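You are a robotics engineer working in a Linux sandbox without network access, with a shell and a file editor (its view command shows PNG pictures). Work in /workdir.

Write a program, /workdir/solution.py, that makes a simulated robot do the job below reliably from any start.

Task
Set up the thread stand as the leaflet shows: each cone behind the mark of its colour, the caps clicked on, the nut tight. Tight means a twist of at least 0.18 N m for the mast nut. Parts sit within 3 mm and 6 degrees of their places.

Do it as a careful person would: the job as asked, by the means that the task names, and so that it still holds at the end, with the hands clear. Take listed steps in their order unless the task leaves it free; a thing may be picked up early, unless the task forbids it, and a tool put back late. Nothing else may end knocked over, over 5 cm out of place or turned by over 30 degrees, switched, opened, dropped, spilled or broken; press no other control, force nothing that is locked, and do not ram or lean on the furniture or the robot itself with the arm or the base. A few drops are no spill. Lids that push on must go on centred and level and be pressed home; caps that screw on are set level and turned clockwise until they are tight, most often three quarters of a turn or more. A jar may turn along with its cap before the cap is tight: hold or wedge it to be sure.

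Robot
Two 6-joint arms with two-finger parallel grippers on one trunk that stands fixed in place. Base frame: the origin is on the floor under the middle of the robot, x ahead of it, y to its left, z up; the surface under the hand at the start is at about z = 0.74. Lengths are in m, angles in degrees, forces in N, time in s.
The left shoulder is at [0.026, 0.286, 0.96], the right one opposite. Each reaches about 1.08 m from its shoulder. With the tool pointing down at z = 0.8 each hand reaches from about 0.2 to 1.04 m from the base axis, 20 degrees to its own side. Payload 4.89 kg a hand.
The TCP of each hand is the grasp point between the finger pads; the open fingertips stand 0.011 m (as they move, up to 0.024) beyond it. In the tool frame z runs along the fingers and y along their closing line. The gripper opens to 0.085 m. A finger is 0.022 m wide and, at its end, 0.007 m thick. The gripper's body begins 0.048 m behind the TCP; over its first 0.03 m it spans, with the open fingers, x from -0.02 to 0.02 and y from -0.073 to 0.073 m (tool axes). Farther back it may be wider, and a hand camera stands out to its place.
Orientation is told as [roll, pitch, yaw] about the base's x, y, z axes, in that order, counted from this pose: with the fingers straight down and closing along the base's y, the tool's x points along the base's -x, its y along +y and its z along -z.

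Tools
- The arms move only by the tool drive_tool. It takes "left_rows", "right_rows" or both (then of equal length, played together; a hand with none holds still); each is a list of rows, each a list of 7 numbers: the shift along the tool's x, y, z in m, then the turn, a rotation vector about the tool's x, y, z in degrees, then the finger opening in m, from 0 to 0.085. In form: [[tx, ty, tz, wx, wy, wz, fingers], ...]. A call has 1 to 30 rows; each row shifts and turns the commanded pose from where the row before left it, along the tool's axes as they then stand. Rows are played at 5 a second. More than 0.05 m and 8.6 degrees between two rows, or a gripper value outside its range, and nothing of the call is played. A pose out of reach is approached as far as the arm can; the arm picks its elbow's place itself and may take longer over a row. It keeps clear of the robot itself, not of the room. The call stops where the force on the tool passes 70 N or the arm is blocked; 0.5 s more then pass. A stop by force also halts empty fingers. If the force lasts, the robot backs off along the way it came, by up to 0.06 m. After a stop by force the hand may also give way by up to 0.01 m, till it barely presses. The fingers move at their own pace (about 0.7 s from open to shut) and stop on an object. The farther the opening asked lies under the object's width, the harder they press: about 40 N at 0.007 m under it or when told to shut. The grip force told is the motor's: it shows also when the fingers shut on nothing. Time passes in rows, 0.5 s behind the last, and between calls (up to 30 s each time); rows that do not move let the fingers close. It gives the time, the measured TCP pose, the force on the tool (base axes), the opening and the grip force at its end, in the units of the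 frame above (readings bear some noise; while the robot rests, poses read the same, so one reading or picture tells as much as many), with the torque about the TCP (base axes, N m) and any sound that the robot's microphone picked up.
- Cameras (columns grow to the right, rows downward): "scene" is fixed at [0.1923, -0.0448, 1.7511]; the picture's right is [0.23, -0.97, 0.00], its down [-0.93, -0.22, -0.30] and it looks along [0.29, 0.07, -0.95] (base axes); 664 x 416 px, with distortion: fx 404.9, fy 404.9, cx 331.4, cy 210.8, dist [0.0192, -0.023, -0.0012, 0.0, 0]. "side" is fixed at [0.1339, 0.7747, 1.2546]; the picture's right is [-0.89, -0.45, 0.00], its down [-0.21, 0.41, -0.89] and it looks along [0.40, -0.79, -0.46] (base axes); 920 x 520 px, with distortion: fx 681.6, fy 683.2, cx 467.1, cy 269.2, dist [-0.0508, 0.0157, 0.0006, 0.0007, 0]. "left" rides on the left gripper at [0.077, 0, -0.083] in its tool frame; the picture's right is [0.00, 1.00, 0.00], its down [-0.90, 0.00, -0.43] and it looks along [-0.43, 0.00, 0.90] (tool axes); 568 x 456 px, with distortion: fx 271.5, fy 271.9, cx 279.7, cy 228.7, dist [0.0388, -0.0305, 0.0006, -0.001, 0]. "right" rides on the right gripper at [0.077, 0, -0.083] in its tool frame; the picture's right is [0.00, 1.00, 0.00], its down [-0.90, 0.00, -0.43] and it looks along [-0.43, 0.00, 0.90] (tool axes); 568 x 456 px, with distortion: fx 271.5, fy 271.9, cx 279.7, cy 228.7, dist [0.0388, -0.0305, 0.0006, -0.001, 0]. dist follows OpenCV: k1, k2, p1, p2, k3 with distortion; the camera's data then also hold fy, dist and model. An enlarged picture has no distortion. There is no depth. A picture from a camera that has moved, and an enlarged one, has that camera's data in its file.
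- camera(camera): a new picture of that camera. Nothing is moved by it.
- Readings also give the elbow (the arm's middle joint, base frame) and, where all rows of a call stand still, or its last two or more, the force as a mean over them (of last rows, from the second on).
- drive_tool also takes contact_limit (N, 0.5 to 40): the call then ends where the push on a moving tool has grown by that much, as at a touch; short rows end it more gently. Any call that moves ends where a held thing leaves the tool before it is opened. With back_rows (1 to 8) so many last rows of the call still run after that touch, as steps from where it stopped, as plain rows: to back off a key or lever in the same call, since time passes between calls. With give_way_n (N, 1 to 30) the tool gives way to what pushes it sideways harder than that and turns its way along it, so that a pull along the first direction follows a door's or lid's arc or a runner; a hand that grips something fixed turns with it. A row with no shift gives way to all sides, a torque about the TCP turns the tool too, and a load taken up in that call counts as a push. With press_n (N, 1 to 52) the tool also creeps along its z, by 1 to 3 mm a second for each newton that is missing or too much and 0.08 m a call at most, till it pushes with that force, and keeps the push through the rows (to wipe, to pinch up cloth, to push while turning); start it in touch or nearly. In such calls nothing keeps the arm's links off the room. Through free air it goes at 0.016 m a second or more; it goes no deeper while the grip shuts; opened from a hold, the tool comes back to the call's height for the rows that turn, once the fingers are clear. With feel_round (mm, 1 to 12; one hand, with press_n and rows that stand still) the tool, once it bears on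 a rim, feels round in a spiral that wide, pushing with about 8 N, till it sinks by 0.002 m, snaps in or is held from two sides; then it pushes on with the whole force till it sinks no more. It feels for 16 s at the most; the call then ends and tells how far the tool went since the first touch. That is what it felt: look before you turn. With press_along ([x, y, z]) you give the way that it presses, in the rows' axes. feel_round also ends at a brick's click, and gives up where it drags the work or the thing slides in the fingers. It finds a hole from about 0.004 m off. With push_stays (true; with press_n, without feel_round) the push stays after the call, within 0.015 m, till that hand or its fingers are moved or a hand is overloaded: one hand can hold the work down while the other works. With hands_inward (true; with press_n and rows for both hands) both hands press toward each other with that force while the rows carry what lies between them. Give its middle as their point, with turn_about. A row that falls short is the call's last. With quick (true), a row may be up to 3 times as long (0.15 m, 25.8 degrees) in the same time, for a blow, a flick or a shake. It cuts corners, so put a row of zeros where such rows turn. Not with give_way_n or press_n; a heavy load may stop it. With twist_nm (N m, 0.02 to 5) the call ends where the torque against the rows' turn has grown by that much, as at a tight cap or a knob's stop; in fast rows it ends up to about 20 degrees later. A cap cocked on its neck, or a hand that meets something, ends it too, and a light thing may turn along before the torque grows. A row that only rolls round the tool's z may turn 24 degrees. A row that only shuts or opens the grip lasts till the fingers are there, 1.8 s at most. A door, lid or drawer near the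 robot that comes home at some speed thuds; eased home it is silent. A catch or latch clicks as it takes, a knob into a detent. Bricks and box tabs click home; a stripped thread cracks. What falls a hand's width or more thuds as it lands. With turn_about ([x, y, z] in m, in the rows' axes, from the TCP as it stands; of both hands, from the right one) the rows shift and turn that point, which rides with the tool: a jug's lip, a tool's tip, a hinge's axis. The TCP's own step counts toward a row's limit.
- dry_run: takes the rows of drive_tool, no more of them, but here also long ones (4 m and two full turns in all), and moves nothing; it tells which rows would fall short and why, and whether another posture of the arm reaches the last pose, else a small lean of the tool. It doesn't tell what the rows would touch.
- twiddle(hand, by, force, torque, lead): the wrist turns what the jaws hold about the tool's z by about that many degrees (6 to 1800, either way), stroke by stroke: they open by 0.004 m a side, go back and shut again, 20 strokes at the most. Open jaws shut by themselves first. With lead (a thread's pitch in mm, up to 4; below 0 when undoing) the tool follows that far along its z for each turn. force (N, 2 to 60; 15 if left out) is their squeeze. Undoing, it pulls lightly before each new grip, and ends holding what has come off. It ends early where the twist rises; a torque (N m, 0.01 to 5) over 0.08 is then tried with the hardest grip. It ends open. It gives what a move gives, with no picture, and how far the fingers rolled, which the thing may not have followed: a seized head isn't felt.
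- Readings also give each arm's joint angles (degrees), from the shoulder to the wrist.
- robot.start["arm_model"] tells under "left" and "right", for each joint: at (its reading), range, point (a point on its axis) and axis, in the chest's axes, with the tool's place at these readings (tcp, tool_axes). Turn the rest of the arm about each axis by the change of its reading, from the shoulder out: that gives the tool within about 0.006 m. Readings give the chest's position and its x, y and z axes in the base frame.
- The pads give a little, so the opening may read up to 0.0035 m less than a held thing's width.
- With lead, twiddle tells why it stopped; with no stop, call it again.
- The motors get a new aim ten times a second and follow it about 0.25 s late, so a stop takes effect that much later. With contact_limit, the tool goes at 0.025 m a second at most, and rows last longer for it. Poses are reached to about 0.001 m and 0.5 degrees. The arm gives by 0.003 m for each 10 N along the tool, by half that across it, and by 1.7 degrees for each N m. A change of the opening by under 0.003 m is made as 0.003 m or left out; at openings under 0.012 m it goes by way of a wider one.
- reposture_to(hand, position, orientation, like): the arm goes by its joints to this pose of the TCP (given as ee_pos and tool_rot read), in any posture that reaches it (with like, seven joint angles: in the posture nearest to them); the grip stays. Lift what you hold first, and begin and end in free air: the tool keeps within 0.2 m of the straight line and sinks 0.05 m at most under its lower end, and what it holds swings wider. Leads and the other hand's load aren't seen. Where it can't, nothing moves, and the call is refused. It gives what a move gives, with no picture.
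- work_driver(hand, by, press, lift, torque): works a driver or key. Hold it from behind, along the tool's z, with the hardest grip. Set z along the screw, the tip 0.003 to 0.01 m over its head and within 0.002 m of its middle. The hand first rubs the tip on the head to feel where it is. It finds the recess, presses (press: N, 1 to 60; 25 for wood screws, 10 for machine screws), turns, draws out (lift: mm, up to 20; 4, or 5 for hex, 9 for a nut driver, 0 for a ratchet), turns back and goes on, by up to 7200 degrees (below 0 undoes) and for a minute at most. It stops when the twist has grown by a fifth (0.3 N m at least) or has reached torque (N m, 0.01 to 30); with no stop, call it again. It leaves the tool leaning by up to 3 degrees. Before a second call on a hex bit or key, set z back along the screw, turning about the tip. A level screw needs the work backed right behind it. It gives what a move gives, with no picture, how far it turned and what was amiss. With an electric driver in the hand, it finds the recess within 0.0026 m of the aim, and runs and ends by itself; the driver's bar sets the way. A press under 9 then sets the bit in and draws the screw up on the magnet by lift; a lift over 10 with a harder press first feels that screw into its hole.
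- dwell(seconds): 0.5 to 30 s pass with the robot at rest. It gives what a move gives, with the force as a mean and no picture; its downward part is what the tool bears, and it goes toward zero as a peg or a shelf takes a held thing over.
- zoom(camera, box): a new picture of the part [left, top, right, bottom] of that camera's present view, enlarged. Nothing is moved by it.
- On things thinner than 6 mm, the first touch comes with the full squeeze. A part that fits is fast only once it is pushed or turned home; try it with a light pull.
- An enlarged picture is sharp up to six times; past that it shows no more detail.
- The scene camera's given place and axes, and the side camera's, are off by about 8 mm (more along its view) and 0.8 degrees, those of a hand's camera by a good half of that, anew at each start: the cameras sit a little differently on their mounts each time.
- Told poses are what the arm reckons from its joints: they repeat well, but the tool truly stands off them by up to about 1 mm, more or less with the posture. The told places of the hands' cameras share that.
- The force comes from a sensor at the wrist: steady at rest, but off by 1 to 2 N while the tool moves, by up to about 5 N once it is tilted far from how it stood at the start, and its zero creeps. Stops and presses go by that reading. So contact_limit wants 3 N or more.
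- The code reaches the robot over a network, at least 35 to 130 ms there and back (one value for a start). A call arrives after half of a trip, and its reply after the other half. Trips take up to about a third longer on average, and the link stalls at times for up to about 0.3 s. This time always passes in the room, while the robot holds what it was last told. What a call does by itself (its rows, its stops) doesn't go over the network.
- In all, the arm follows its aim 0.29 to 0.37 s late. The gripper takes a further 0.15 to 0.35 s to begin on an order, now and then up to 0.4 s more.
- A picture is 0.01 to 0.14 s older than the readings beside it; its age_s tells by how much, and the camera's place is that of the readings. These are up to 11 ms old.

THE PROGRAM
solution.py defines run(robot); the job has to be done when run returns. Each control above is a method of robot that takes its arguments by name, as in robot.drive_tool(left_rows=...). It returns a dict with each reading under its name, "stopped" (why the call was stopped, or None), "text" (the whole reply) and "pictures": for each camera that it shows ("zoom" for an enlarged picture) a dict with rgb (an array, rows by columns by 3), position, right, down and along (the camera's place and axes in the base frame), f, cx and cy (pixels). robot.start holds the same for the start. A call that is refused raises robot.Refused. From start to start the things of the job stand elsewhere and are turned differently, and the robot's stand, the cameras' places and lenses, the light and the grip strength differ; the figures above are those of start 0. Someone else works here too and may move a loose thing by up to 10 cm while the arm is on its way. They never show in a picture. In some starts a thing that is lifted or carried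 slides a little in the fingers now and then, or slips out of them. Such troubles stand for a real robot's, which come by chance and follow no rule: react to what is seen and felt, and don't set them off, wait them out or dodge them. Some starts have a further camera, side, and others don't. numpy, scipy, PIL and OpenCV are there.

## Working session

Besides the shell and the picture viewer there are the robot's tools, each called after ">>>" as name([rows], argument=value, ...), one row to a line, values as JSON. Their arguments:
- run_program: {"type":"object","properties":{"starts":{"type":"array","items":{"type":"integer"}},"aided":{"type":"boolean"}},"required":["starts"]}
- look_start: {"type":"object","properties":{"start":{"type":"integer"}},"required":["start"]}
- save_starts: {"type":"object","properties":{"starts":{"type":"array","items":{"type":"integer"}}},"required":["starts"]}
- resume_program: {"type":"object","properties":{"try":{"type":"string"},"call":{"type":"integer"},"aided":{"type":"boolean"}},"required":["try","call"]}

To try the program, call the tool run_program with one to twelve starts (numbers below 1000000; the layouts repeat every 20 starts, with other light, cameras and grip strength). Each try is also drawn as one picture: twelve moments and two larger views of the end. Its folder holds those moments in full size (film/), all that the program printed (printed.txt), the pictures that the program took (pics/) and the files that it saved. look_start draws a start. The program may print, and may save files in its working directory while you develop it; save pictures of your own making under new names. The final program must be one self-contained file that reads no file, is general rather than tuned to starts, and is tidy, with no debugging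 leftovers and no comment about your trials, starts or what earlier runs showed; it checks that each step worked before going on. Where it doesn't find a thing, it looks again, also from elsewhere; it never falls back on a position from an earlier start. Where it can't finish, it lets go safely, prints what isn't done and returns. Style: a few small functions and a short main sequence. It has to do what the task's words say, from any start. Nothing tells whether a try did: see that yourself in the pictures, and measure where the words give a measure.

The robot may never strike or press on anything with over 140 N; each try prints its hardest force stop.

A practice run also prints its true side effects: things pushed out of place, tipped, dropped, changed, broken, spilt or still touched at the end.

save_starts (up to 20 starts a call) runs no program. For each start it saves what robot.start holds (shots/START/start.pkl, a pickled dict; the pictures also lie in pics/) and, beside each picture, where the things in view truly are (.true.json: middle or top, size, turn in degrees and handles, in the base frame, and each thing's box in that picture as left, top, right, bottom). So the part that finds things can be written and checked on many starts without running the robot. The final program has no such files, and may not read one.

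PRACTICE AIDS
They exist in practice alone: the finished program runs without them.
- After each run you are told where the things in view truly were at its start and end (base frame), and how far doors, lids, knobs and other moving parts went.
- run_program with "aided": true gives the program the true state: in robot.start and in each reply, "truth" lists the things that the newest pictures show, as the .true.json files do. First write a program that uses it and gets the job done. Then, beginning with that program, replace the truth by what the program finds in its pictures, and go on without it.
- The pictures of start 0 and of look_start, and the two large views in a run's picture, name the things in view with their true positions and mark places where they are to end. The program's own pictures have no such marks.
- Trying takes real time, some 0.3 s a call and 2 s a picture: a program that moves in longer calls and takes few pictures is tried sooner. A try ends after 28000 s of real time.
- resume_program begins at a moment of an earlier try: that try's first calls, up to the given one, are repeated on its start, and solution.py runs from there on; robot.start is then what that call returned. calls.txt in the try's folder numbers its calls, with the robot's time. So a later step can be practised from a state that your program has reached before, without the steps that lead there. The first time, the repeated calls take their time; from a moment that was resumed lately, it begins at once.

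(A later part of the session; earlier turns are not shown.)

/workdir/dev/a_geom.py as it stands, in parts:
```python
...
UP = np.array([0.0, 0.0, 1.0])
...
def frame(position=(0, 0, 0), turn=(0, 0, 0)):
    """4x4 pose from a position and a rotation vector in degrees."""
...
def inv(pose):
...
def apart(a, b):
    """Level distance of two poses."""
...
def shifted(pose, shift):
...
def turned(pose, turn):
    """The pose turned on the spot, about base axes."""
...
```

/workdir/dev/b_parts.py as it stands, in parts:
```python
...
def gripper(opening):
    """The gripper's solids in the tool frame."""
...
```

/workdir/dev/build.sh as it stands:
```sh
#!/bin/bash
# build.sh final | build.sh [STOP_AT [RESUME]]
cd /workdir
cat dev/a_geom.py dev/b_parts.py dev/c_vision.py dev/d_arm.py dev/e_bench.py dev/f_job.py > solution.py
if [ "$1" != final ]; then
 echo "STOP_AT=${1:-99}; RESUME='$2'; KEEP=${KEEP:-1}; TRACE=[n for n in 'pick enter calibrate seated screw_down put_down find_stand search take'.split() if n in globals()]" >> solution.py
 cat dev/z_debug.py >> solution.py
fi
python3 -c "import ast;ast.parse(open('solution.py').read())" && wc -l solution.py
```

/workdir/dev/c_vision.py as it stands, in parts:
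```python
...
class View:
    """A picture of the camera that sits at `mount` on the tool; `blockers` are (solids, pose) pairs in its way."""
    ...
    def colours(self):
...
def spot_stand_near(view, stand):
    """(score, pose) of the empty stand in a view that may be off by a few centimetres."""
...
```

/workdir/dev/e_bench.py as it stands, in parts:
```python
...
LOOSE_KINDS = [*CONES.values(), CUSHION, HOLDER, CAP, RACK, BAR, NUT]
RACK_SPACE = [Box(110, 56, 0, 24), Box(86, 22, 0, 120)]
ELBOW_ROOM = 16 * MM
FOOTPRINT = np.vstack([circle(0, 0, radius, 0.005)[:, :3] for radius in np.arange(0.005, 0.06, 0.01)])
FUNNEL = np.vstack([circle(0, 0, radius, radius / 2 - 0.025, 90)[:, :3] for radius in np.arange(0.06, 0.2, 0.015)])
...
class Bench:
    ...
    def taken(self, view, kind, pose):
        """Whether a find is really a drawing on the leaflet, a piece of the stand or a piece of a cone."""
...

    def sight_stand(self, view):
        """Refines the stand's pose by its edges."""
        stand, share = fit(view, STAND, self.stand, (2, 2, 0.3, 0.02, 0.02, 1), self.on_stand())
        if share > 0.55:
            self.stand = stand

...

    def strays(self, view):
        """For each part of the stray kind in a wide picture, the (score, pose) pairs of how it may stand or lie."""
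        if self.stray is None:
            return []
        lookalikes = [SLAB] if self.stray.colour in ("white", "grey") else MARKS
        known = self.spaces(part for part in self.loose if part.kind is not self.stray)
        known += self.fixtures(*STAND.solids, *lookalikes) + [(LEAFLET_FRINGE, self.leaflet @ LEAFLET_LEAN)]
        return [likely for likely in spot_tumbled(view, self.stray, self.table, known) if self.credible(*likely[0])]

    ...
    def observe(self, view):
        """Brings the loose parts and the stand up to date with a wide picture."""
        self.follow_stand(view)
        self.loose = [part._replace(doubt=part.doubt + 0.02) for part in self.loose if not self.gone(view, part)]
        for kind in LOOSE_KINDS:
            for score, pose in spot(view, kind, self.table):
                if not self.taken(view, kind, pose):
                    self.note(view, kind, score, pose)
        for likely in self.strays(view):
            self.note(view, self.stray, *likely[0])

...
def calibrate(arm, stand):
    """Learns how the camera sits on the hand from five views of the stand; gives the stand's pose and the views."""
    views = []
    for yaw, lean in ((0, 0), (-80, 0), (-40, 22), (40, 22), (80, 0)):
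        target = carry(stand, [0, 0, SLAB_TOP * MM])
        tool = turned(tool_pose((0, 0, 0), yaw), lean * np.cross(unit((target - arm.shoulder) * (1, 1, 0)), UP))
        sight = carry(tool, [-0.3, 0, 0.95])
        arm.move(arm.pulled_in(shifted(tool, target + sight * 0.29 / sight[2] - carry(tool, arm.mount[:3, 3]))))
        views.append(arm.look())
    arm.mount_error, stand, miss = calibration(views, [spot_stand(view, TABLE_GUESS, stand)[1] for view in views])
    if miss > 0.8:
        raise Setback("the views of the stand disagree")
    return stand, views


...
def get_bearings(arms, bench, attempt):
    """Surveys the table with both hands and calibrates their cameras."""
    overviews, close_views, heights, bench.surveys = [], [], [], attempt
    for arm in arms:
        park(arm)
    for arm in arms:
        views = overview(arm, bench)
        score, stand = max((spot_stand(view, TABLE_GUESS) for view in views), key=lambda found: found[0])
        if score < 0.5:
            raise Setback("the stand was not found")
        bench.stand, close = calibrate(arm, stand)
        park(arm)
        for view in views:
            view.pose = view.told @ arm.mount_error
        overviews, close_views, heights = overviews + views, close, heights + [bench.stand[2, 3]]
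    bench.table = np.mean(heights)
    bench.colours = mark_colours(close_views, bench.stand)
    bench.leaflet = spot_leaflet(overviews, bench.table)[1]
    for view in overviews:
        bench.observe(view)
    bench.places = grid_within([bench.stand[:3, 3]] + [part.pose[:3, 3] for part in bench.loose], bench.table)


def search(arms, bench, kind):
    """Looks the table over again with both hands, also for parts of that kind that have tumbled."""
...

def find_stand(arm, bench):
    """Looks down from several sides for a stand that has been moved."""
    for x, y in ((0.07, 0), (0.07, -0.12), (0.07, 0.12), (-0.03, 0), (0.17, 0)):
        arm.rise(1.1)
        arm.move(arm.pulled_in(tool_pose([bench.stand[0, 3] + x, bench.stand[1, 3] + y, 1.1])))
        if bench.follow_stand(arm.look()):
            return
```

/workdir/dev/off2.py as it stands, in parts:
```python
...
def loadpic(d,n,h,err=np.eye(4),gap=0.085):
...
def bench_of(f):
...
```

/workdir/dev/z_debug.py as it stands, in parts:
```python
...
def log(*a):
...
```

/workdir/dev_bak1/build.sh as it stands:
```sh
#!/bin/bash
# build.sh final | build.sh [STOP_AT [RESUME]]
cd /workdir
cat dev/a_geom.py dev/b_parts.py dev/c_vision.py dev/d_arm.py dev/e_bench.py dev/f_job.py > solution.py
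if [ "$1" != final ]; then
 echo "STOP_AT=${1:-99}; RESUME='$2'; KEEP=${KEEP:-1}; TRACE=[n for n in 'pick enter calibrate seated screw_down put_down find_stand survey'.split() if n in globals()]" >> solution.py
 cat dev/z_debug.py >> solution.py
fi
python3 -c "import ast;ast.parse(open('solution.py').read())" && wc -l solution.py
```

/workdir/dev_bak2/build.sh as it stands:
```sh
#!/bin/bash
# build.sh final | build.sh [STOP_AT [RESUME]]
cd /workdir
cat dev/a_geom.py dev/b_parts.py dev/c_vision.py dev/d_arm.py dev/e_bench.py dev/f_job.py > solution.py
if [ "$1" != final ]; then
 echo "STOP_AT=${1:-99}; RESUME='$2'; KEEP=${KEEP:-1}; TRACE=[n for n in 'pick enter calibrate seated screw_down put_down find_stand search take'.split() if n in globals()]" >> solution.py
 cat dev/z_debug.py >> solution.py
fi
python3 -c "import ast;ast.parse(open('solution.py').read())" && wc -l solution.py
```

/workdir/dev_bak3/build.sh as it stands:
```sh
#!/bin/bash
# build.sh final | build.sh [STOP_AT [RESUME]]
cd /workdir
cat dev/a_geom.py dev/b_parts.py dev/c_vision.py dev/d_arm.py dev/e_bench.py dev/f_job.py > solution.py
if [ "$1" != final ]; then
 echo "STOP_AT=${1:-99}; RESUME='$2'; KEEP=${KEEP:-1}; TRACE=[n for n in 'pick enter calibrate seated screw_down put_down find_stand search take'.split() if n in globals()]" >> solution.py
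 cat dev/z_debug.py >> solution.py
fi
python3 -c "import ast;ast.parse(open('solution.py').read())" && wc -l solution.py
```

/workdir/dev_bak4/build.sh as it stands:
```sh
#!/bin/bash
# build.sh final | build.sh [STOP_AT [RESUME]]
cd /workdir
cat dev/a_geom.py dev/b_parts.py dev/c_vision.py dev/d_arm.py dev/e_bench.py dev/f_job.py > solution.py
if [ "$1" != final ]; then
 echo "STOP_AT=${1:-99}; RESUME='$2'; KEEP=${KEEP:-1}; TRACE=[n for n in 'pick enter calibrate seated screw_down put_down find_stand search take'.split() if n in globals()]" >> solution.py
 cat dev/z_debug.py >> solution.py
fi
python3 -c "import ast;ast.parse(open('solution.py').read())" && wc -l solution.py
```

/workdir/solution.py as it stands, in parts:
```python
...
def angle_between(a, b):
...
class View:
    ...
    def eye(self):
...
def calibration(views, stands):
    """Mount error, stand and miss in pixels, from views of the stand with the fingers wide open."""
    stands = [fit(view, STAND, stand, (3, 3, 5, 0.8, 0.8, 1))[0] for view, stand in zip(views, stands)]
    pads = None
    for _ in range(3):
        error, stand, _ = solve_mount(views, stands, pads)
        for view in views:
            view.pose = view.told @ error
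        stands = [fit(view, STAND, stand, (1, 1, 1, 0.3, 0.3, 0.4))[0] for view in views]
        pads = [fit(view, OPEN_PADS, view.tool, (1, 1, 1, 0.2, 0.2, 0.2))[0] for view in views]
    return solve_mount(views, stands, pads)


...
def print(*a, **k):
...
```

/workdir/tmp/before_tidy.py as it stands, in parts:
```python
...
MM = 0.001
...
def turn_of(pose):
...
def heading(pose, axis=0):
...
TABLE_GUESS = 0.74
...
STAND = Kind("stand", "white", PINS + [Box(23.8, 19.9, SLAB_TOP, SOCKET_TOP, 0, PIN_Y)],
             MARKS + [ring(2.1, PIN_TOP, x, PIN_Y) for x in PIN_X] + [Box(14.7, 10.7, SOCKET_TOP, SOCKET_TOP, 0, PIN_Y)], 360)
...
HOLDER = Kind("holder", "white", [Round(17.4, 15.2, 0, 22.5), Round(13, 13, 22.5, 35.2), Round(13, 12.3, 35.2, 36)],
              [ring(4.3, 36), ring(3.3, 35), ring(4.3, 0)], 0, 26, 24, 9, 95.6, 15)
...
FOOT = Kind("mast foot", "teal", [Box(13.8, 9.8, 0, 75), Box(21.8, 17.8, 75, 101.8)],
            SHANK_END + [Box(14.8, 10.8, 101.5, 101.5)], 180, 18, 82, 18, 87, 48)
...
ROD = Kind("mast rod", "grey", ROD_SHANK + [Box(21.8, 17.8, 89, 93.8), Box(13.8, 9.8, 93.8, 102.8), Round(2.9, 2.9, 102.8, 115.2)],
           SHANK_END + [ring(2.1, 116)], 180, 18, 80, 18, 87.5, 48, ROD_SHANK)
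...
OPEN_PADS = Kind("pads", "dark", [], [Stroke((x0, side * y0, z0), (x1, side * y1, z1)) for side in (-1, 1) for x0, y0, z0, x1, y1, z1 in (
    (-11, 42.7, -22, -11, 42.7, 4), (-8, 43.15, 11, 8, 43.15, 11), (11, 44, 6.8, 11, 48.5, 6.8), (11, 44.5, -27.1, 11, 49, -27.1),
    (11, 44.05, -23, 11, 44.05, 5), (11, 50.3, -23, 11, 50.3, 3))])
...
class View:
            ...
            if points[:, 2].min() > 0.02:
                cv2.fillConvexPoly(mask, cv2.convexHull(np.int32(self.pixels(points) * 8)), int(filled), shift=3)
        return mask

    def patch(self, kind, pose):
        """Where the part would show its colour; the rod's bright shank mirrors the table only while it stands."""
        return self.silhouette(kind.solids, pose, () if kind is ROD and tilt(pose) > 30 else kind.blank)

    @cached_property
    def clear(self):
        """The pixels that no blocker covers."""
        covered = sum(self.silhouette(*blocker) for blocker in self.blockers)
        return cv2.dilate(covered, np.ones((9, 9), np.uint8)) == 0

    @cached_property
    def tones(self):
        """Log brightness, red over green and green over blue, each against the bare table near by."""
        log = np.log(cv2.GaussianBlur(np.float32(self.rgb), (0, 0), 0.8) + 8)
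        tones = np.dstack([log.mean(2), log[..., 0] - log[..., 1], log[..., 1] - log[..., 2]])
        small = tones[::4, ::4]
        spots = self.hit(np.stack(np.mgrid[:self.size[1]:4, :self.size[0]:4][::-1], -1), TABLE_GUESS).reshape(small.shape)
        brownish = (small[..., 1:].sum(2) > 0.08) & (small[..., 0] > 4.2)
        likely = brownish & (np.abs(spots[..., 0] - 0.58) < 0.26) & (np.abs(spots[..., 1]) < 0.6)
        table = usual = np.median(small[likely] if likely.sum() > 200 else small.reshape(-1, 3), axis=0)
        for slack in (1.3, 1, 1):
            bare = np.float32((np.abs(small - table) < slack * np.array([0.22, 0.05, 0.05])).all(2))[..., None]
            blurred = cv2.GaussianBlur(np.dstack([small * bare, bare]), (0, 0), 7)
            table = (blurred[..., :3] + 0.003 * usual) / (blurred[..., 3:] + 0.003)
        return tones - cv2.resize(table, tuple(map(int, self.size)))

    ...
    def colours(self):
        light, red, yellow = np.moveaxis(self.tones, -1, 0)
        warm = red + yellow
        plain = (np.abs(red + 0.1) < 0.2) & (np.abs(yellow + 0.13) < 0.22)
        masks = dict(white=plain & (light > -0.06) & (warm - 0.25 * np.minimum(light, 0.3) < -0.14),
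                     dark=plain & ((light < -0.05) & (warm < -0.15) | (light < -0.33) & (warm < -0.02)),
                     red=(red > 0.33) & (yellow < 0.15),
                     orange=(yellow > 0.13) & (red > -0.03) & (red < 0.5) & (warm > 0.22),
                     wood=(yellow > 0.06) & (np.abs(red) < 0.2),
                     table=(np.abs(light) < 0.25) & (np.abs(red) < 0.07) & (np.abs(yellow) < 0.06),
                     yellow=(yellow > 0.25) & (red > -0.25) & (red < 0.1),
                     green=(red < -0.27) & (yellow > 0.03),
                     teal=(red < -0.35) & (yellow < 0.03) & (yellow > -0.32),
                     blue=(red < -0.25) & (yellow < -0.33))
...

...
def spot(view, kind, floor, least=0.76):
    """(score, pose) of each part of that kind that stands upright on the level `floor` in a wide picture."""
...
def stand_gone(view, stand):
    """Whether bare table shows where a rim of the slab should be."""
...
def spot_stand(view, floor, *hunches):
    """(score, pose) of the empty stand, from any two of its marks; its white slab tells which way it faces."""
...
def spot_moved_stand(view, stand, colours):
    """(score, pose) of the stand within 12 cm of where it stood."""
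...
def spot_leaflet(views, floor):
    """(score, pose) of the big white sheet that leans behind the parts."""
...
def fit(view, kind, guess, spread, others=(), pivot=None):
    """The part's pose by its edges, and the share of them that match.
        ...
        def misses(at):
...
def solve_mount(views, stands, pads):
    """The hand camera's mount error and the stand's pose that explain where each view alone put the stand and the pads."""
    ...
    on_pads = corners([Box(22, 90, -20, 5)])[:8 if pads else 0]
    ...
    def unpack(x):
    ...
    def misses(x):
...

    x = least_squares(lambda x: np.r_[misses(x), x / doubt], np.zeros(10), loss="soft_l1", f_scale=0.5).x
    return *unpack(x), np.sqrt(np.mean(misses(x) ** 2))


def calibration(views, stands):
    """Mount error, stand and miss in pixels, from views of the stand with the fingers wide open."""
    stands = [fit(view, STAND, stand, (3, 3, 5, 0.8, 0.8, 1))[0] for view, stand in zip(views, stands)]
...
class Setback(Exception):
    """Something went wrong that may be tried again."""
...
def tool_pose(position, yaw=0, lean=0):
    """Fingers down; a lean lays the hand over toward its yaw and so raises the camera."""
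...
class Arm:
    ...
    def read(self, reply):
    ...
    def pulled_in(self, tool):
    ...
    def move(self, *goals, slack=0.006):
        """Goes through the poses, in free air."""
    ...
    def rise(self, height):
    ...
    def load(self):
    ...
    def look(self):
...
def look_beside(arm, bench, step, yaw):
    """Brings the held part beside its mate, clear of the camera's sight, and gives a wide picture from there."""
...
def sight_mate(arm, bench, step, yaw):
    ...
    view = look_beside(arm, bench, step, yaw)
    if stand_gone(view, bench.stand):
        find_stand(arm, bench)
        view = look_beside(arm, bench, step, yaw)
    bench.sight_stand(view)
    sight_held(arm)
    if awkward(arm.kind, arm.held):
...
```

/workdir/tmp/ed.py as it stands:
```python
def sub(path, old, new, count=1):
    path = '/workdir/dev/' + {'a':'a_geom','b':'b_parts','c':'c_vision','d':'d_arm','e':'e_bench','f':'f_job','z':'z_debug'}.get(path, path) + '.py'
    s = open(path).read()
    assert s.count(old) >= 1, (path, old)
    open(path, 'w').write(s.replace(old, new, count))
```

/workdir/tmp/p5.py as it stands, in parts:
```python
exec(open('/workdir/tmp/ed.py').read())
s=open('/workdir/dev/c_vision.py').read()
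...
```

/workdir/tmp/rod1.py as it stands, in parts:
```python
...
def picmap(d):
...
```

View /workdir/tmp/m.jpg

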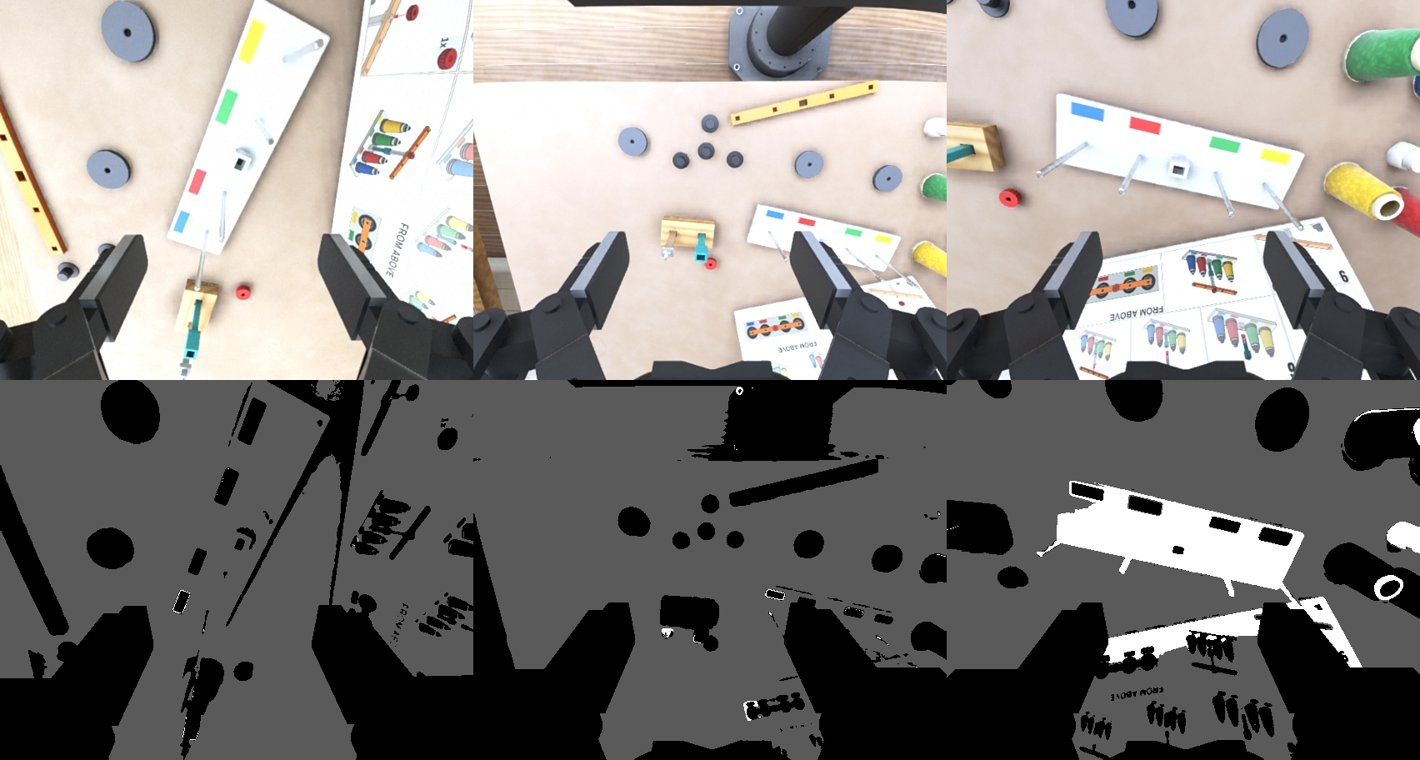

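```bash
cd /workdir; cat > tmp/p6.py <<'EOF'
exec(open('/workdir/tmp/ed.py').read())
sub('c','''    @cached_property
    def tones(self):''','''    @cached_property
    def glare(self):
        return cv2.GaussianBlur(self.rgb, (0, 0), 0.8).min(2) > 247

    @cached_property
    def tones(self):''')
sub('c','''            bare = np.float32((np.abs(small - table) < slack * np.array([0.22, 0.05, 0.05])).all(2))[..., None]
''','''            alike = (np.abs(small - table) < slack * np.array([0.22, 0.05, 0.05])).all(2)
            bare = np.float32(alike & ~self.glare[::4, ::4])[..., None]
''')
sub('c','''(warm - 0.25 * np.minimum(light, 0.3) < -0.14),''','''(warm - 0.25 * np.minimum(light, 0.3) < -0.14) | self.glare,''')
sub('c','''(np.abs(red) < 0.07) & (np.abs(yellow) < 0.06),''','''(np.abs(red) < 0.07) & (np.abs(yellow) < 0.06) & ~self.glare,''')
sub('c','''    """Mount error, stand and miss in pixels, from views of the stand with the fingers wide open."""''','''    """Mount error, stand and the share of its edges that match, from views of it with the fingers wide open."""''')
sub('c','''        error, stand, _ = solve_mount(views, stands, pads)
        for view in views:
            view.pose = view.told @ error
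        stands = [fit(view, STAND, stand, (1, 1, 1, 0.3, 0.3, 0.4))[0] for view in views]
        pads = [fit(view, OPEN_PADS, view.tool, (1, 1, 1, 0.2, 0.2, 0.2))[0] for view in views]
    return solve_mount(views, stands, pads)
''','''        error, stand = solve_mount(views, stands, pads)
        for view in views:
            view.pose = view.told @ error
        stands = [fit(view, STAND, stand, (1, 1, 1, 0.3, 0.3, 0.4))[0] for view in views]
        pads = [fit(view, OPEN_PADS, view.tool, (1, 1, 1, 0.2, 0.2, 0.2))[0] for view in views]
    error, stand = solve_mount(views, stands, pads)
    for view in views:
        view.pose = view.told @ error
    return error, stand, np.median([fit(view, STAND, stand, (0.1, 0.1, 0.1, 0.02, 0.02, 0.05))[1] for view in views])
''')
sub('c','''    x = least_squares(lambda x: np.r_[misses(x), x / doubt], np.zeros(10), loss="soft_l1", f_scale=0.5).x
    return *unpack(x), np.sqrt(np.mean(misses(x) ** 2))
''','''    return unpack(least_squares(lambda x: np.r_[misses(x), x / doubt], np.zeros(10), loss="soft_l1", f_scale=0.5).x)
''')
sub('e','''    arm.mount_error, stand, miss = calibration(views, [spot_stand(view, TABLE_GUESS, stand)[1] for view in views])
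    if miss > 0.8:
        raise Setback("the views of the stand disagree")
''','''    error, stand, share = calibration(views, [spot_stand_near(view, stand)[1] for view in views])
    if share < STAND_MATCH or np.linalg.norm(error[:3, 3]) > 0.025 or np.linalg.norm(turn_of(error)) > 2.5:
        raise Setback("the views of the stand disagree")
    arm.mount_error = error
''')
sub('e','''        score, stand = max((spot_stand(view, TABLE_GUESS) for view in views), key=lambda found: found[0])
        if score < 0.5:''','''        score, stand = spot_stand(views, TABLE_GUESS)
        if score < 0.45:''')
sub('e','ELBOW_ROOM = 16 * MM\n','ELBOW_ROOM, STAND_MATCH = 16 * MM, 0.75\n')
s=open('/workdir/dev/e_bench.py').read()
i=s.index('    def sight_stand'); j=s.index('    def strays')
s=s[:i]+'''    def sight_stand(self, view, guess, least=STAND_MATCH):
        """Takes the stand's pose from its edges near the guess, and tells whether enough of them match."""
        fitted = [(kind.solids, guess @ seat) for kind, seat in self.fitted]
        stand, share = fit(view, STAND, guess, (2, 2, 0.3, 0.02, 0.02, 1), fitted)
        if share > least:
            self.stand = stand
        return share > least

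    def follow_stand(self, view):
        """Finds the stand anew if it has left its place."""
        if stand_gone(view, self.stand):
            score, stand = spot_moved_stand(view, self.stand, self.colours)
            if score > 0.45 and not stand_gone(view, stand):
                self.sight_stand(view, stand)

'''+s[j:]
i=s.index('def find_stand')
s=s[:i]+'''def find_stand(arm, bench):
    """Looks down from several sides for a stand that has been moved."""
    for x, y in ((0.07, 0), (0.07, -0.12), (0.07, 0.12), (-0.03, 0), (0.17, 0)):
        arm.rise(1.1)
        arm.move(arm.pulled_in(tool_pose([bench.stand[0, 3] + x, bench.stand[1, 3] + y, 1.1])))
        view = arm.look()
        if bench.sight_stand(view, spot_moved_stand(view, bench.stand, bench.colours)[1]):
            return
        if bench.sight_stand(view, bench.stand):
            return
    raise Setback("the stand has been moved and was not found")
'''
open('/workdir/dev/e_bench.py','w').write(s)
sub('f','''    if stand_gone(view, bench.stand):
        find_stand(arm, bench)
        view = look_beside(arm, bench, step, yaw)
    bench.sight_stand(view)
''','''    if stand_gone(view, bench.stand) or not bench.sight_stand(view, bench.stand, 0.6):
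        find_stand(arm, bench)
        bench.sight_stand(look_beside(arm, bench, step, yaw), bench.stand, 0.6)
''')
EOF
python3 tmp/p6.py; dev/build.sh final; awk 'length>120{print FNR": "$0}' solution.py
cat > tmp/surv.py <<'EOF'
import sys,glob,json,pickle,re,time
exec(open(sys.argv[1]).read())
from PIL import Image
from multiprocessing import Pool
ALL={k.name:k for k in [*LOOSE_KINDS,FOOT,ROD,STAND]}
exec(open('/workdir/dev/off2.py').read().split('\n',1)[1])
exec('def picmap'+open('/workdir/tmp/rod1.py').read().split('def picmap')[1].split('def rodviews')[0])
def job(d):
    ns,fs=picmap(d); b,E,_=bench_of(d+'/state00.pkl')
    if d.endswith('83'): E,b.stand=pickle.load(open('/workdir/tmp/s83.pkl','rb'))
    V=[loadpic(d,*(k:=f.split('/')[-1][:-4].split('_')[:2]),E[k[1]]) for f in fs[:20]]; O=V[:5]+V[10:15]
    sc,b.leaflet=spot_leaflet(O,b.table); b.loose=[]; b.follow_stand=lambda v:True; hs=0
    for v in O: b.observe(v)
    hs=sum(len([1 for s,p in spot(v,HOLDER,b.table) if not b.taken(v,HOLDER,p)]) for v in O)
    want={'cushion':4,'holder':4,'cap':4}
    odd={k.name:n for k in LOOSE_KINDS if (n:=sum(p.kind is k for p in b.loose))!=want.get(k.name,1)}
    return f"{d[-2:]} leaf {sc:.2f} {b.leaflet[0,3]*100:.0f},{b.leaflet[1,3]*100:.0f},{heading(b.leaflet):.0f} gone {sum(stand_gone(v,b.stand) for v in V)} hold {hs} {odd or ''}"
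with Pool(2) as P:
    for l in P.imap(job,sorted(glob.glob('/workdir/runs/03[125]_start*'))): print(l,flush=True)
EOF
timeout 280 python3 tmp/surv.py tmp/before_tidy.py > tmp/r1.txt; timeout 280 python3 tmp/surv.py solution.py > tmp/r2.txt; paste -d'|' tmp/r1.txt tmp/r2.txt | awk -F'|' '$1!=$2 || /[{]/{printf "%-62s %s\n",$1,$2}'; wc -l tmp/r2.txt
```

```text
1766 solution.py
62 leaf 0.98 70,13,-9 gone 0 hold 11 {'cap': 5}                62 leaf 0.98 70,13,-9 gone 0 hold 11 {'cap': 5}
81 leaf 0.96 73,-8,-6 gone 0 hold 17 {'guide bar': 2}          81 leaf 0.96 73,-8,-6 gone 0 hold 17 {'guide bar': 2}
83 leaf 0.46 74,-7,14 gone 13 hold 19 {'holder': 3}            83 leaf 0.95 74,-7,14 gone 0 hold 21 
93 leaf 0.90 84,14,3 gone 0 hold 23                            93 leaf 0.91 84,14,3 gone 0 hold 23 
34 tmp/r2.txt
```

```bash
cd /workdir; cat > tmp/fs.py <<'EOF'
exec(open('/workdir/tmp/rod1.py').read().split("if __name__")[0])
from multiprocessing import Pool
def job(a):
    d,n0,n1,st=a
    b,errs,_=bench_of(f'{d}/{st}.pkl'); ns,fs=picmap(d); S=b.stand; out=[]; rng=np.random.default_rng(n0)
    V=[loadpic(d,*(k:=f.split('/')[-1][:-4].split('_')[:2]),errs[k[1]]) for n,f in zip(ns,fs) if n0<n<=n1 and 'zoom' not in f]
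    for v in V[3::5]+V[4::5]:
        b.stand=shifted(turned(S,UP*rng.uniform(-25,25)),[*rng.uniform(-.07,.07,2),0])
        sc,p=spot_moved_stand(v,b.stand,b.colours); sh=fit(v,STAND,p,(2,2,.3,.02,.02,1),[(k.solids,p@s) for k,s in b.fitted])
        out.append(f"{sc:.2f}/{sh[1]:.2f}/{apart(sh[0],S)*1e3:.0f}")
    return f"{d[-11:]} {st} "+' '.join(out)
J=[]
for d in sorted(glob.glob('/workdir/runs/03[0125]_start*')):
    if d.endswith('83'): continue
    L=open(d+'/log.txt').read()
    for m in re.finditer(r'\[(\d+)\|\d+s\] ==== STEP (\d+) (.*?) try 1 .*\n.*> search.*\n(?s:.*?)\[(\d+)\|\d+s\] > take',L):
        J.append((d,int(m.group(1)),int(m.group(4)),f'state{int(m.group(2)):02d}_1'))
J=sorted(J,key=lambda j:j[3])[::2]
with Pool(2) as P:
    for l in P.imap(job,J): print(l,flush=True)
EOF
time timeout 570 python3 tmp/fs.py
```

```text
030_start41 state00_1 1.00/0.97/1 1.00/0.96/0 1.00/0.95/1 1.00/0.95/0
030_start45 state00_1 0.99/0.76/1 0.99/0.94/0 0.98/0.92/1 0.99/0.94/0
030_start54 state00_1 1.00/0.97/1 1.00/0.96/0 1.00/0.95/1 1.00/0.95/0
032_start86 state02_1 0.09/0.00/15 0.11/0.67/2 0.99/0.97/1 1.00/0.97/0
031_start68 state04_1 1.00/0.95/1 1.00/0.95/1 0.94/0.96/0 0.94/0.98/1
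032_start89 state04_1 1.00/0.94/1 1.00/0.92/2 1.00/0.97/1 1.00/0.97/2
032_start89 state06_1 1.00/0.95/1 1.00/0.93/1 0.99/0.84/1 0.98/0.82/0
031_start69 state07_1 1.00/0.94/1 1.00/0.93/1 1.00/0.96/0 1.00/0.96/1
035_start82 state07_1 0.09/0.97/12 0.11/0.95/12 1.00/0.95/0 1.00/0.96/1
031_start60 state10_1 1.00/0.93/0 1.00/0.97/0 1.00/0.93/0 1.00/0.98/0
032_start73 state10_1 1.00/0.96/0 1.00/0.97/1 0.98/0.95/1 0.99/0.94/2
032_start75 state11_1 0.99/0.98/1 1.00/0.98/0 0.99/0.94/1 0.99/0.92/0
035_start97 state11_1 0.98/0.93/1 0.99/0.95/1 0.97/0.93/0 0.96/0.91/1
030_start43 state12_1 1.00/0.95/0 1.00/0.97/1 1.00/0.96/0 1.00/0.93/0
030_start50 state12_1 0.71/0.92/1 0.71/0.96/1 1.00/0.93/0 1.00/0.98/1
030_start56 state12_1 1.00/0.96/1 0.83/0.56/1 0.94/0.90/1 0.87/0.76/1
035_start88 state15_1 1.00/0.99/3 1.00/0.99/2 0.59/0.97/2 0.57/0.90/2
030_start43 state16_1 1.00/0.97/0 1.00/0.98/1 1.00/0.94/0 1.00/0.95/1
030_start50 state16_1 0.57/1.00/1 0.57/0.96/1 1.00/0.96/0 1.00/0.94/1
030_start56 state16_1 1.00/0.85/1 0.85/0.57/2 0.99/0.90/1 0.89/0.78/2
030_start43 state17_1 1.00/0.98/0 1.00/1.00/1 1.00/0.96/0 1.00/0.98/1
030_start50 state17_1 0.82/0.89/0 0.82/0.98/1 1.00/0.88/0 1.00/0.99/1
030_start56 state17_1 1.00/0.91/1 0.87/0.79/1 1.00/0.98/1 0.84/0.70/1
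030_start41 state18_1 1.00/0.95/1 1.00/0.97/1 1.00/0.96/1 1.00/0.95/0
030_start45 state18_1 1.00/0.87/1 1.00/0.93/0 1.00/0.92/1 1.00/0.95/0
030_start54 state18_1 1.00/0.94/1 1.00/0.97/0 1.00/0.95/1 1.00/0.96/0
030_start41 state19_1 1.00/0.96/1 1.00/0.98/1 1.00/0.92/0 1.00/0.98/0
030_start45 state19_1 0.98/0.79/1 1.00/0.96/0 0.86/0.68/1 1.00/0.96/0
030_start54 state19_1 1.00/0.97/1 1.00/0.97/0 1.00/0.96/1 1.00/0.99/0
031_start66 state19_1 0.09/0.95/10 0.09/0.95/6 0.94/0.95/0 0.94/0.95/1
035_start95 state19_1 0.98/0.94/1 0.94/0.99/1 0.95/0.96/2 0.95/0.95/1
real	0m27.375s
user	0m49.621s
sys	0m2.302s
```

```bash
cd /workdir; cat > tmp/p7.py <<'EOF'
exec(open('/workdir/tmp/ed.py').read())
s=open('/workdir/dev/e_bench.py').read()
i=s.index('    def follow_stand'); j=s.index('    def strays')
s=s[:i]+'''    def follow_stand(self, view):
        """Looks for the stand round its last place, and tells whether it was found."""
        score, stand = spot_moved_stand(view, self.stand, self.colours)
        return score > 0.45 and self.sight_stand(view, stand)

'''+s[j:]
open('/workdir/dev/e_bench.py','w').write(s)
sub('e','''        self.follow_stand(view)
        self.loose =''','''        if stand_gone(view, self.stand):
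            self.follow_stand(view)
        self.loose =''')
sub('e','''        view = arm.look()
        if bench.sight_stand(view, spot_moved_stand(view, bench.stand, bench.colours)[1]):
            return
        if bench.sight_stand(view, bench.stand):
            return
''','''        if bench.follow_stand(arm.look()):
            return
''')
EOF
python3 tmp/p7.py; timeout 400 python3 tmp/cal.py 2>&1 | tail -1 >/dev/null; cat > tmp/cal2.py <<'EOF'
exec(open('/workdir/tmp/rod1.py').read().split("if __name__")[0])
from multiprocessing import Pool
def job(a):
    d,i=a; ns,fs=picmap(d); V=[loadpic(d,*f.split('/')[-1][:-4].split('_')[:2]) for f in fs[i:i+10]]
    sc,st=spot_stand(V[:5],TABLE_GUESS); e,S,sh=calibration(V[5:],[spot_stand_near(v,st)[1] for v in V[5:]])
    b=bench_of(d+'/state00.pkl')[0]
    return sc,sh,np.linalg.norm(e[:3,3])*1e3,angle_between(np.eye(4),e),0 if d.endswith('83') else apart(S,b.stand)*1e3
J=[(d,i) for d in sorted(glob.glob('/workdir/runs/03[125]_start*')) for i in (0,10)]
with Pool(2) as P: R=np.array(P.map(job,J))
print(len(R),'min',R.min(0),'max',R.max(0))
EOF
timeout 450 python3 tmp/cal2.py; KEEP=0 dev/build.sh 99; sed -n '/^def sight_mate/,/^def sink/p' solution.py
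```

```text
68 min [0.76 0.86 0.69 0.07 0.  ] max [ 1.    0.98 13.16  1.06  2.19]
1895 solution.py
def sight_mate(arm, bench, step, yaw):
    """Measures the stand, the held part and its mate's top."""
    view = look_beside(arm, bench, step, yaw)
    if stand_gone(view, bench.stand) or not bench.sight_stand(view, bench.stand, 0.6):
        find_stand(arm, bench)
        bench.sight_stand(look_beside(arm, bench, step, yaw), bench.stand, 0.6)
    sight_held(arm)
    if awkward(arm.kind, arm.held):
        raise Setback(f"the {arm.kind.name} has turned in the fingers")
    top = raised(bench.stand @ step.seat, step.entry)
    view = arm.zoom(carry(top, corners([Box(30, 30, -25, 15)])))
    fixed = step.mate in (PIN_END, SOCKET)
    spread = (0.7, 0.7, 0.4, 0.05, 0.05, 0.05) if fixed else (1.5, 1.5, 0.7, 0.7, 0.7, 2)
    measured, share = fit(view, step.mate, top, spread, (bench.on_stand() if fixed else []) + arm.load())
    return measured if share > 0.5 else top


def sink(arm, over, way, touch):
```

>>> save_starts(starts=[100,101,102,103,104,105,106,107,108,109,110,111,112,113,114,115,116,117,118,119])

```text
shots/100: start.pkl, pics/000_scene.true.json, pics/000_right.true.json, pics/000_left.true.json, pics/000_side.true.json
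shots/101: start.pkl, pics/000_scene.true.json, pics/000_right.true.json, pics/000_left.true.json, pics/000_side.true.json
shots/102: start.pkl, pics/000_scene.true.json, pics/000_right.true.json, pics/000_left.true.json, pics/000_side.true.json
shots/103: start.pkl, pics/000_scene.true.json, pics/000_right.true.json, pics/000_left.true.json, pics/000_side.true.json
shots/104: start.pkl, pics/000_scene.true.json, pics/000_right.true.json, pics/000_left.true.json, pics/000_side.true.json
shots/105: start.pkl, pics/000_scene.true.json, pics/000_right.true.json, pics/000_left.true.json, pics/000_side.true.json
shots/106: start.pkl, pics/000_scene.true.json, pics/000_right.true.json, pics/000_left.true.json, pics/000_side.true.json
shots/107: start.pkl, pics/000_scene.true.json, pics/000_right.true.json, pics/000_left.true.json, pics/000_side.true.json
shots/108: start.pkl, pics/000_scene.true.json, pics/000_right.true.json, pics/000_left.true.json, pics/000_side.true.json
shots/109: start.pkl, pics/000_scene.true.json, pics/000_right.true.json, pics/000_left.true.json, pics/000_side.true.json
shots/110: start.pkl, pics/000_scene.true.json, pics/000_right.true.json, pics/000_left.true.json, pics/000_side.true.json
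shots/111: start.pkl, pics/000_scene.true.json, pics/000_right.true.json, pics/000_left.true.json, pics/000_side.true.json
shots/112: start.pkl, pics/000_scene.true.json, pics/000_right.true.json, pics/000_left.true.json, pics/000_side.true.json
shots/113: start.pkl, pics/000_scene.true.json, pics/000_right.true.json, pics/000_left.true.json, pics/000_side.true.json
shots/114: start.pkl, pics/000_scene.true.json, pics/000_right.true.json, pics/000_left.true.json, pics/000_side.true.json
shots/115: start.pkl, pics/000_scene.true.json, pics/000_right.true.json, pics/000_left.true.json, pics/000_side.true.json
shots/116: start.pkl, pics/000_scene.true.json, pics/000_right.true.json, pics/000_left.true.json, pics/000_side.true.json
shots/117: start.pkl, pics/000_scene.true.json, pics/000_right.true.json, pics/000_left.true.json, pics/000_side.true.json
shots/118: start.pkl, pics/000_scene.true.json, pics/000_right.true.json, pics/000_left.true.json, pics/000_side.true.json
shots/119: start.pkl, pics/000_scene.true.json, pics/000_right.true.json, pics/000_left.true.json, pics/000_side.true.json
```

```bash
cd /workdir; ls shots | wc -l; ls shots/100 shots/100/pics
```

```text
40
shots/100:
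pics
start.pkl

shots/100/pics:
000_left.json
000_left.png
000_left.true.json
000_right.json
000_right.png
000_right.true.json
000_scene.json
000_scene.png
000_scene.true.json
000_side.json
000_side.png
000_side.true.json
```

>>> save_starts(starts=[120,121,122,123,124,125,126,127,128,129,130,131,132,133,134,135,136,137,138,139])

```text
shots/120: start.pkl, pics/000_scene.true.json, pics/000_right.true.json, pics/000_left.true.json, pics/000_side.true.json
shots/121: start.pkl, pics/000_scene.true.json, pics/000_right.true.json, pics/000_left.true.json, pics/000_side.true.json
shots/122: start.pkl, pics/000_scene.true.json, pics/000_right.true.json, pics/000_left.true.json, pics/000_side.true.json
shots/123: start.pkl, pics/000_scene.true.json, pics/000_right.true.json, pics/000_left.true.json, pics/000_side.true.json
shots/124: start.pkl, pics/000_scene.true.json, pics/000_right.true.json, pics/000_left.true.json, pics/000_side.true.json
shots/125: start.pkl, pics/000_scene.true.json, pics/000_right.true.json, pics/000_left.true.json, pics/000_side.true.json
shots/126: start.pkl, pics/000_scene.true.json, pics/000_right.true.json, pics/000_left.true.json, pics/000_side.true.json
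shots/127: start.pkl, pics/000_scene.true.json, pics/000_right.true.json, pics/000_left.true.json, pics/000_side.true.json
shots/128: start.pkl, pics/000_scene.true.json, pics/000_right.true.json, pics/000_left.true.json, pics/000_side.true.json
shots/129: start.pkl, pics/000_scene.true.json, pics/000_right.true.json, pics/000_left.true.json, pics/000_side.true.json
shots/130: start.pkl, pics/000_scene.true.json, pics/000_right.true.json, pics/000_left.true.json, pics/000_side.true.json
shots/131: start.pkl, pics/000_scene.true.json, pics/000_right.true.json, pics/000_left.true.json, pics/000_side.true.json
shots/132: start.pkl, pics/000_scene.true.json, pics/000_right.true.json, pics/000_left.true.json, pics/000_side.true.json
shots/133: start.pkl, pics/000_scene.true.json, pics/000_right.true.json, pics/000_left.true.json, pics/000_side.true.json
shots/134: start.pkl, pics/000_scene.true.json, pics/000_right.true.json, pics/000_left.true.json, pics/000_side.true.json
shots/135: start.pkl, pics/000_scene.true.json, pics/000_right.true.json, pics/000_left.true.json, pics/000_side.true.json
shots/136: start.pkl, pics/000_scene.true.json, pics/000_right.true.json, pics/000_left.true.json, pics/000_side.true.json
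shots/137: start.pkl, pics/000_scene.true.json, pics/000_right.true.json, pics/000_left.true.json, pics/000_side.true.json
shots/138: start.pkl, pics/000_scene.true.json, pics/000_right.true.json, pics/000_left.true.json, pics/000_side.true.json
shots/139: start.pkl, pics/000_scene.true.json, pics/000_right.true.json, pics/000_left.true.json, pics/000_side.true.json
```

>>> save_starts(starts=[140,141,142,143,144,145,146,147,148,149,150,151,152,153,154,155,156,157,158,159])

```text
shots/140: start.pkl, pics/000_scene.true.json, pics/000_right.true.json, pics/000_left.true.json, pics/000_side.true.json
shots/141: start.pkl, pics/000_scene.true.json, pics/000_right.true.json, pics/000_left.true.json, pics/000_side.true.json
shots/142: start.pkl, pics/000_scene.true.json, pics/000_right.true.json, pics/000_left.true.json, pics/000_side.true.json
shots/143: start.pkl, pics/000_scene.true.json, pics/000_right.true.json, pics/000_left.true.json, pics/000_side.true.json
shots/144: start.pkl, pics/000_scene.true.json, pics/000_right.true.json, pics/000_left.true.json, pics/000_side.true.json
shots/145: start.pkl, pics/000_scene.true.json, pics/000_right.true.json, pics/000_left.true.json, pics/000_side.true.json
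shots/146: start.pkl, pics/000_scene.true.json, pics/000_right.true.json, pics/000_left.true.json, pics/000_side.true.json
shots/147: start.pkl, pics/000_scene.true.json, pics/000_right.true.json, pics/000_left.true.json, pics/000_side.true.json
shots/148: start.pkl, pics/000_scene.true.json, pics/000_right.true.json, pics/000_left.true.json, pics/000_side.true.json
shots/149: start.pkl, pics/000_scene.true.json, pics/000_right.true.json, pics/000_left.true.json, pics/000_side.true.json
shots/150: start.pkl, pics/000_scene.true.json, pics/000_right.true.json, pics/000_left.true.json, pics/000_side.true.json
shots/151: start.pkl, pics/000_scene.true.json, pics/000_right.true.json, pics/000_left.true.json, pics/000_side.true.json
shots/152: start.pkl, pics/000_scene.true.json, pics/000_right.true.json, pics/000_left.true.json, pics/000_side.true.json
shots/153: start.pkl, pics/000_scene.true.json, pics/000_right.true.json, pics/000_left.true.json, pics/000_side.true.json
shots/154: start.pkl, pics/000_scene.true.json, pics/000_right.true.json, pics/000_left.true.json, pics/000_side.true.json
shots/155: start.pkl, pics/000_scene.true.json, pics/000_right.true.json, pics/000_left.true.json, pics/000_side.true.json
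shots/156: start.pkl, pics/000_scene.true.json, pics/000_right.true.json, pics/000_left.true.json, pics/000_side.true.json
shots/157: start.pkl, pics/000_scene.true.json, pics/000_right.true.json, pics/000_left.true.json, pics/000_side.true.json
shots/158: start.pkl, pics/000_scene.true.json, pics/000_right.true.json, pics/000_left.true.json, pics/000_side.true.json
shots/159: start.pkl, pics/000_scene.true.json, pics/000_right.true.json, pics/000_left.true.json, pics/000_side.true.json
```

>>> save_starts(starts=[160,161,162,163,164,165,166,167,168,169,170,171,172,173,174,175,176,177,178,179])

```text
shots/160: start.pkl, pics/000_scene.true.json, pics/000_right.true.json, pics/000_left.true.json, pics/000_side.true.json
shots/161: start.pkl, pics/000_scene.true.json, pics/000_right.true.json, pics/000_left.true.json, pics/000_side.true.json
shots/162: start.pkl, pics/000_scene.true.json, pics/000_right.true.json, pics/000_left.true.json, pics/000_side.true.json
shots/163: start.pkl, pics/000_scene.true.json, pics/000_right.true.json, pics/000_left.true.json, pics/000_side.true.json
shots/164: start.pkl, pics/000_scene.true.json, pics/000_right.true.json, pics/000_left.true.json, pics/000_side.true.json
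shots/165: start.pkl, pics/000_scene.true.json, pics/000_right.true.json, pics/000_left.true.json, pics/000_side.true.json
shots/166: start.pkl, pics/000_scene.true.json, pics/000_right.true.json, pics/000_left.true.json, pics/000_side.true.json
shots/167: start.pkl, pics/000_scene.true.json, pics/000_right.true.json, pics/000_left.true.json, pics/000_side.true.json
shots/168: start.pkl, pics/000_scene.true.json, pics/000_right.true.json, pics/000_left.true.json, pics/000_side.true.json
shots/169: start.pkl, pics/000_scene.true.json, pics/000_right.true.json, pics/000_left.true.json, pics/000_side.true.json
shots/170: start.pkl, pics/000_scene.true.json, pics/000_right.true.json, pics/000_left.true.json, pics/000_side.true.json
shots/171: start.pkl, pics/000_scene.true.json, pics/000_right.true.json, pics/000_left.true.json, pics/000_side.true.json
shots/172: start.pkl, pics/000_scene.true.json, pics/000_right.true.json, pics/000_left.true.json, pics/000_side.true.json
shots/173: start.pkl, pics/000_scene.true.json, pics/000_right.true.json, pics/000_left.true.json, pics/000_side.true.json
shots/174: start.pkl, pics/000_scene.true.json, pics/000_right.true.json, pics/000_left.true.json, pics/000_side.true.json
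shots/175: start.pkl, pics/000_scene.true.json, pics/000_right.true.json, pics/000_left.true.json, pics/000_side.true.json
shots/176: start.pkl, pics/000_scene.true.json, pics/000_right.true.json, pics/000_left.true.json, pics/000_side.true.json
shots/177: start.pkl, pics/000_scene.true.json, pics/000_right.true.json, pics/000_left.true.json, pics/000_side.true.json
shots/178: start.pkl, pics/000_scene.true.json, pics/000_right.true.json, pics/000_left.true.json, pics/000_side.true.json
shots/179: start.pkl, pics/000_scene.true.json, pics/000_right.true.json, pics/000_left.true.json, pics/000_side.true.json
```

```bash
cd /workdir; cat > tmp/expo.py <<'EOF'
exec(open('/workdir/dev/off.py').read())
def stat(f):
    P=json.load(open(f[:-4]+'.json')); im=np.array(Image.open(f).convert('RGB')); P['rgb']=im
    C=frame(P['position']);C[:3,:3]=Rotation.from_matrix(np.array([P[k] for k in ("right","down","along")]).T).as_matrix()
    M=frame([.077,0,-.083]);M[:3,:3]=Rotation.from_matrix(np.array([[0,1,0],[-.9029,0,-.4299],[-.4299,0,.9029]]).T).as_matrix()
    T=C@inv(M); v=View(P,T,M[:3,3],np.eye(4),[(gripper(.085),T)]); t=v.colours['table']
    g=np.float32(im[...,1]); noise=np.median(np.abs(g-cv2.medianBlur(im[...,1],3))[t].reshape(-1,1)[:20000].reshape(-1,10).mean(1)) if t.sum()>20000 else 0
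    return [*np.median(im[t],0),v.glare[v.clear].mean()*100,noise]
R={}
for d in glob.glob('/workdir/shots/1??')+glob.glob('/workdir/runs/03[125]_start*'):
    s=int(d.split('/')[-1].split('start')[-1])
    try: R[s]=np.array([stat(f'{d}/pics/000_{h}.png') for h in('left','right')])
    except Exception as e: print(s,e)
def top(name,key,n=7): print(name,' '.join(f"{s}:{key(R[s]):.2f}" for s in sorted(R,key=lambda s:-key(R[s]))[:n]))
top('bright',lambda r:r[:,:3].mean(1).max()); top('bright both',lambda r:r[:,:3].mean()); top('dark',lambda r:-r[:,:3].mean(1).min()); top('glare',lambda r:r[:,3].max())
top('warm',lambda r:np.log(r[:,0]/r[:,2]).max()); top('cold',lambda r:-np.log(r[:,0]/r[:,2]).min()); top('noise',lambda r:(r[:,4]/r[:,1]*100).max())
print(R[83])
EOF
python3 tmp/expo.py
```

```text
bright 83:235.00 139:219.67 149:214.00 145:212.33 80:212.33 72:212.00 87:209.33
bright both 72:205.33 140:202.00 83:202.00 145:201.17 178:200.33 139:199.83 120:199.83
dark 126:-115.67 117:-131.33 162:-135.00 147:-139.00 166:-139.00 63:-139.67 143:-140.00
glare 139:28.88 159:20.26 83:19.65 145:18.11 77:15.37 76:11.28 113:10.75
warm 81:0.48 126:0.46 101:0.45 95:0.43 178:0.42 110:0.42 147:0.41
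cold 170:-0.01 83:-0.09 102:-0.11 129:-0.11 86:-0.12 121:-0.12 152:-0.13
noise 147:0.94 175:0.87 136:0.81 156:0.81 112:0.80 69:0.80 86:0.80
[[185.   169.   153.    12.22   0.7 ]
 [247.   233.   225.    19.65   0.4 ]]
```

```bash
cd /workdir; rm -rf dev_bak5; cp -r dev dev_bak5; KEEP=0 dev/build.sh 99
```

```text
1895 solution.py
```

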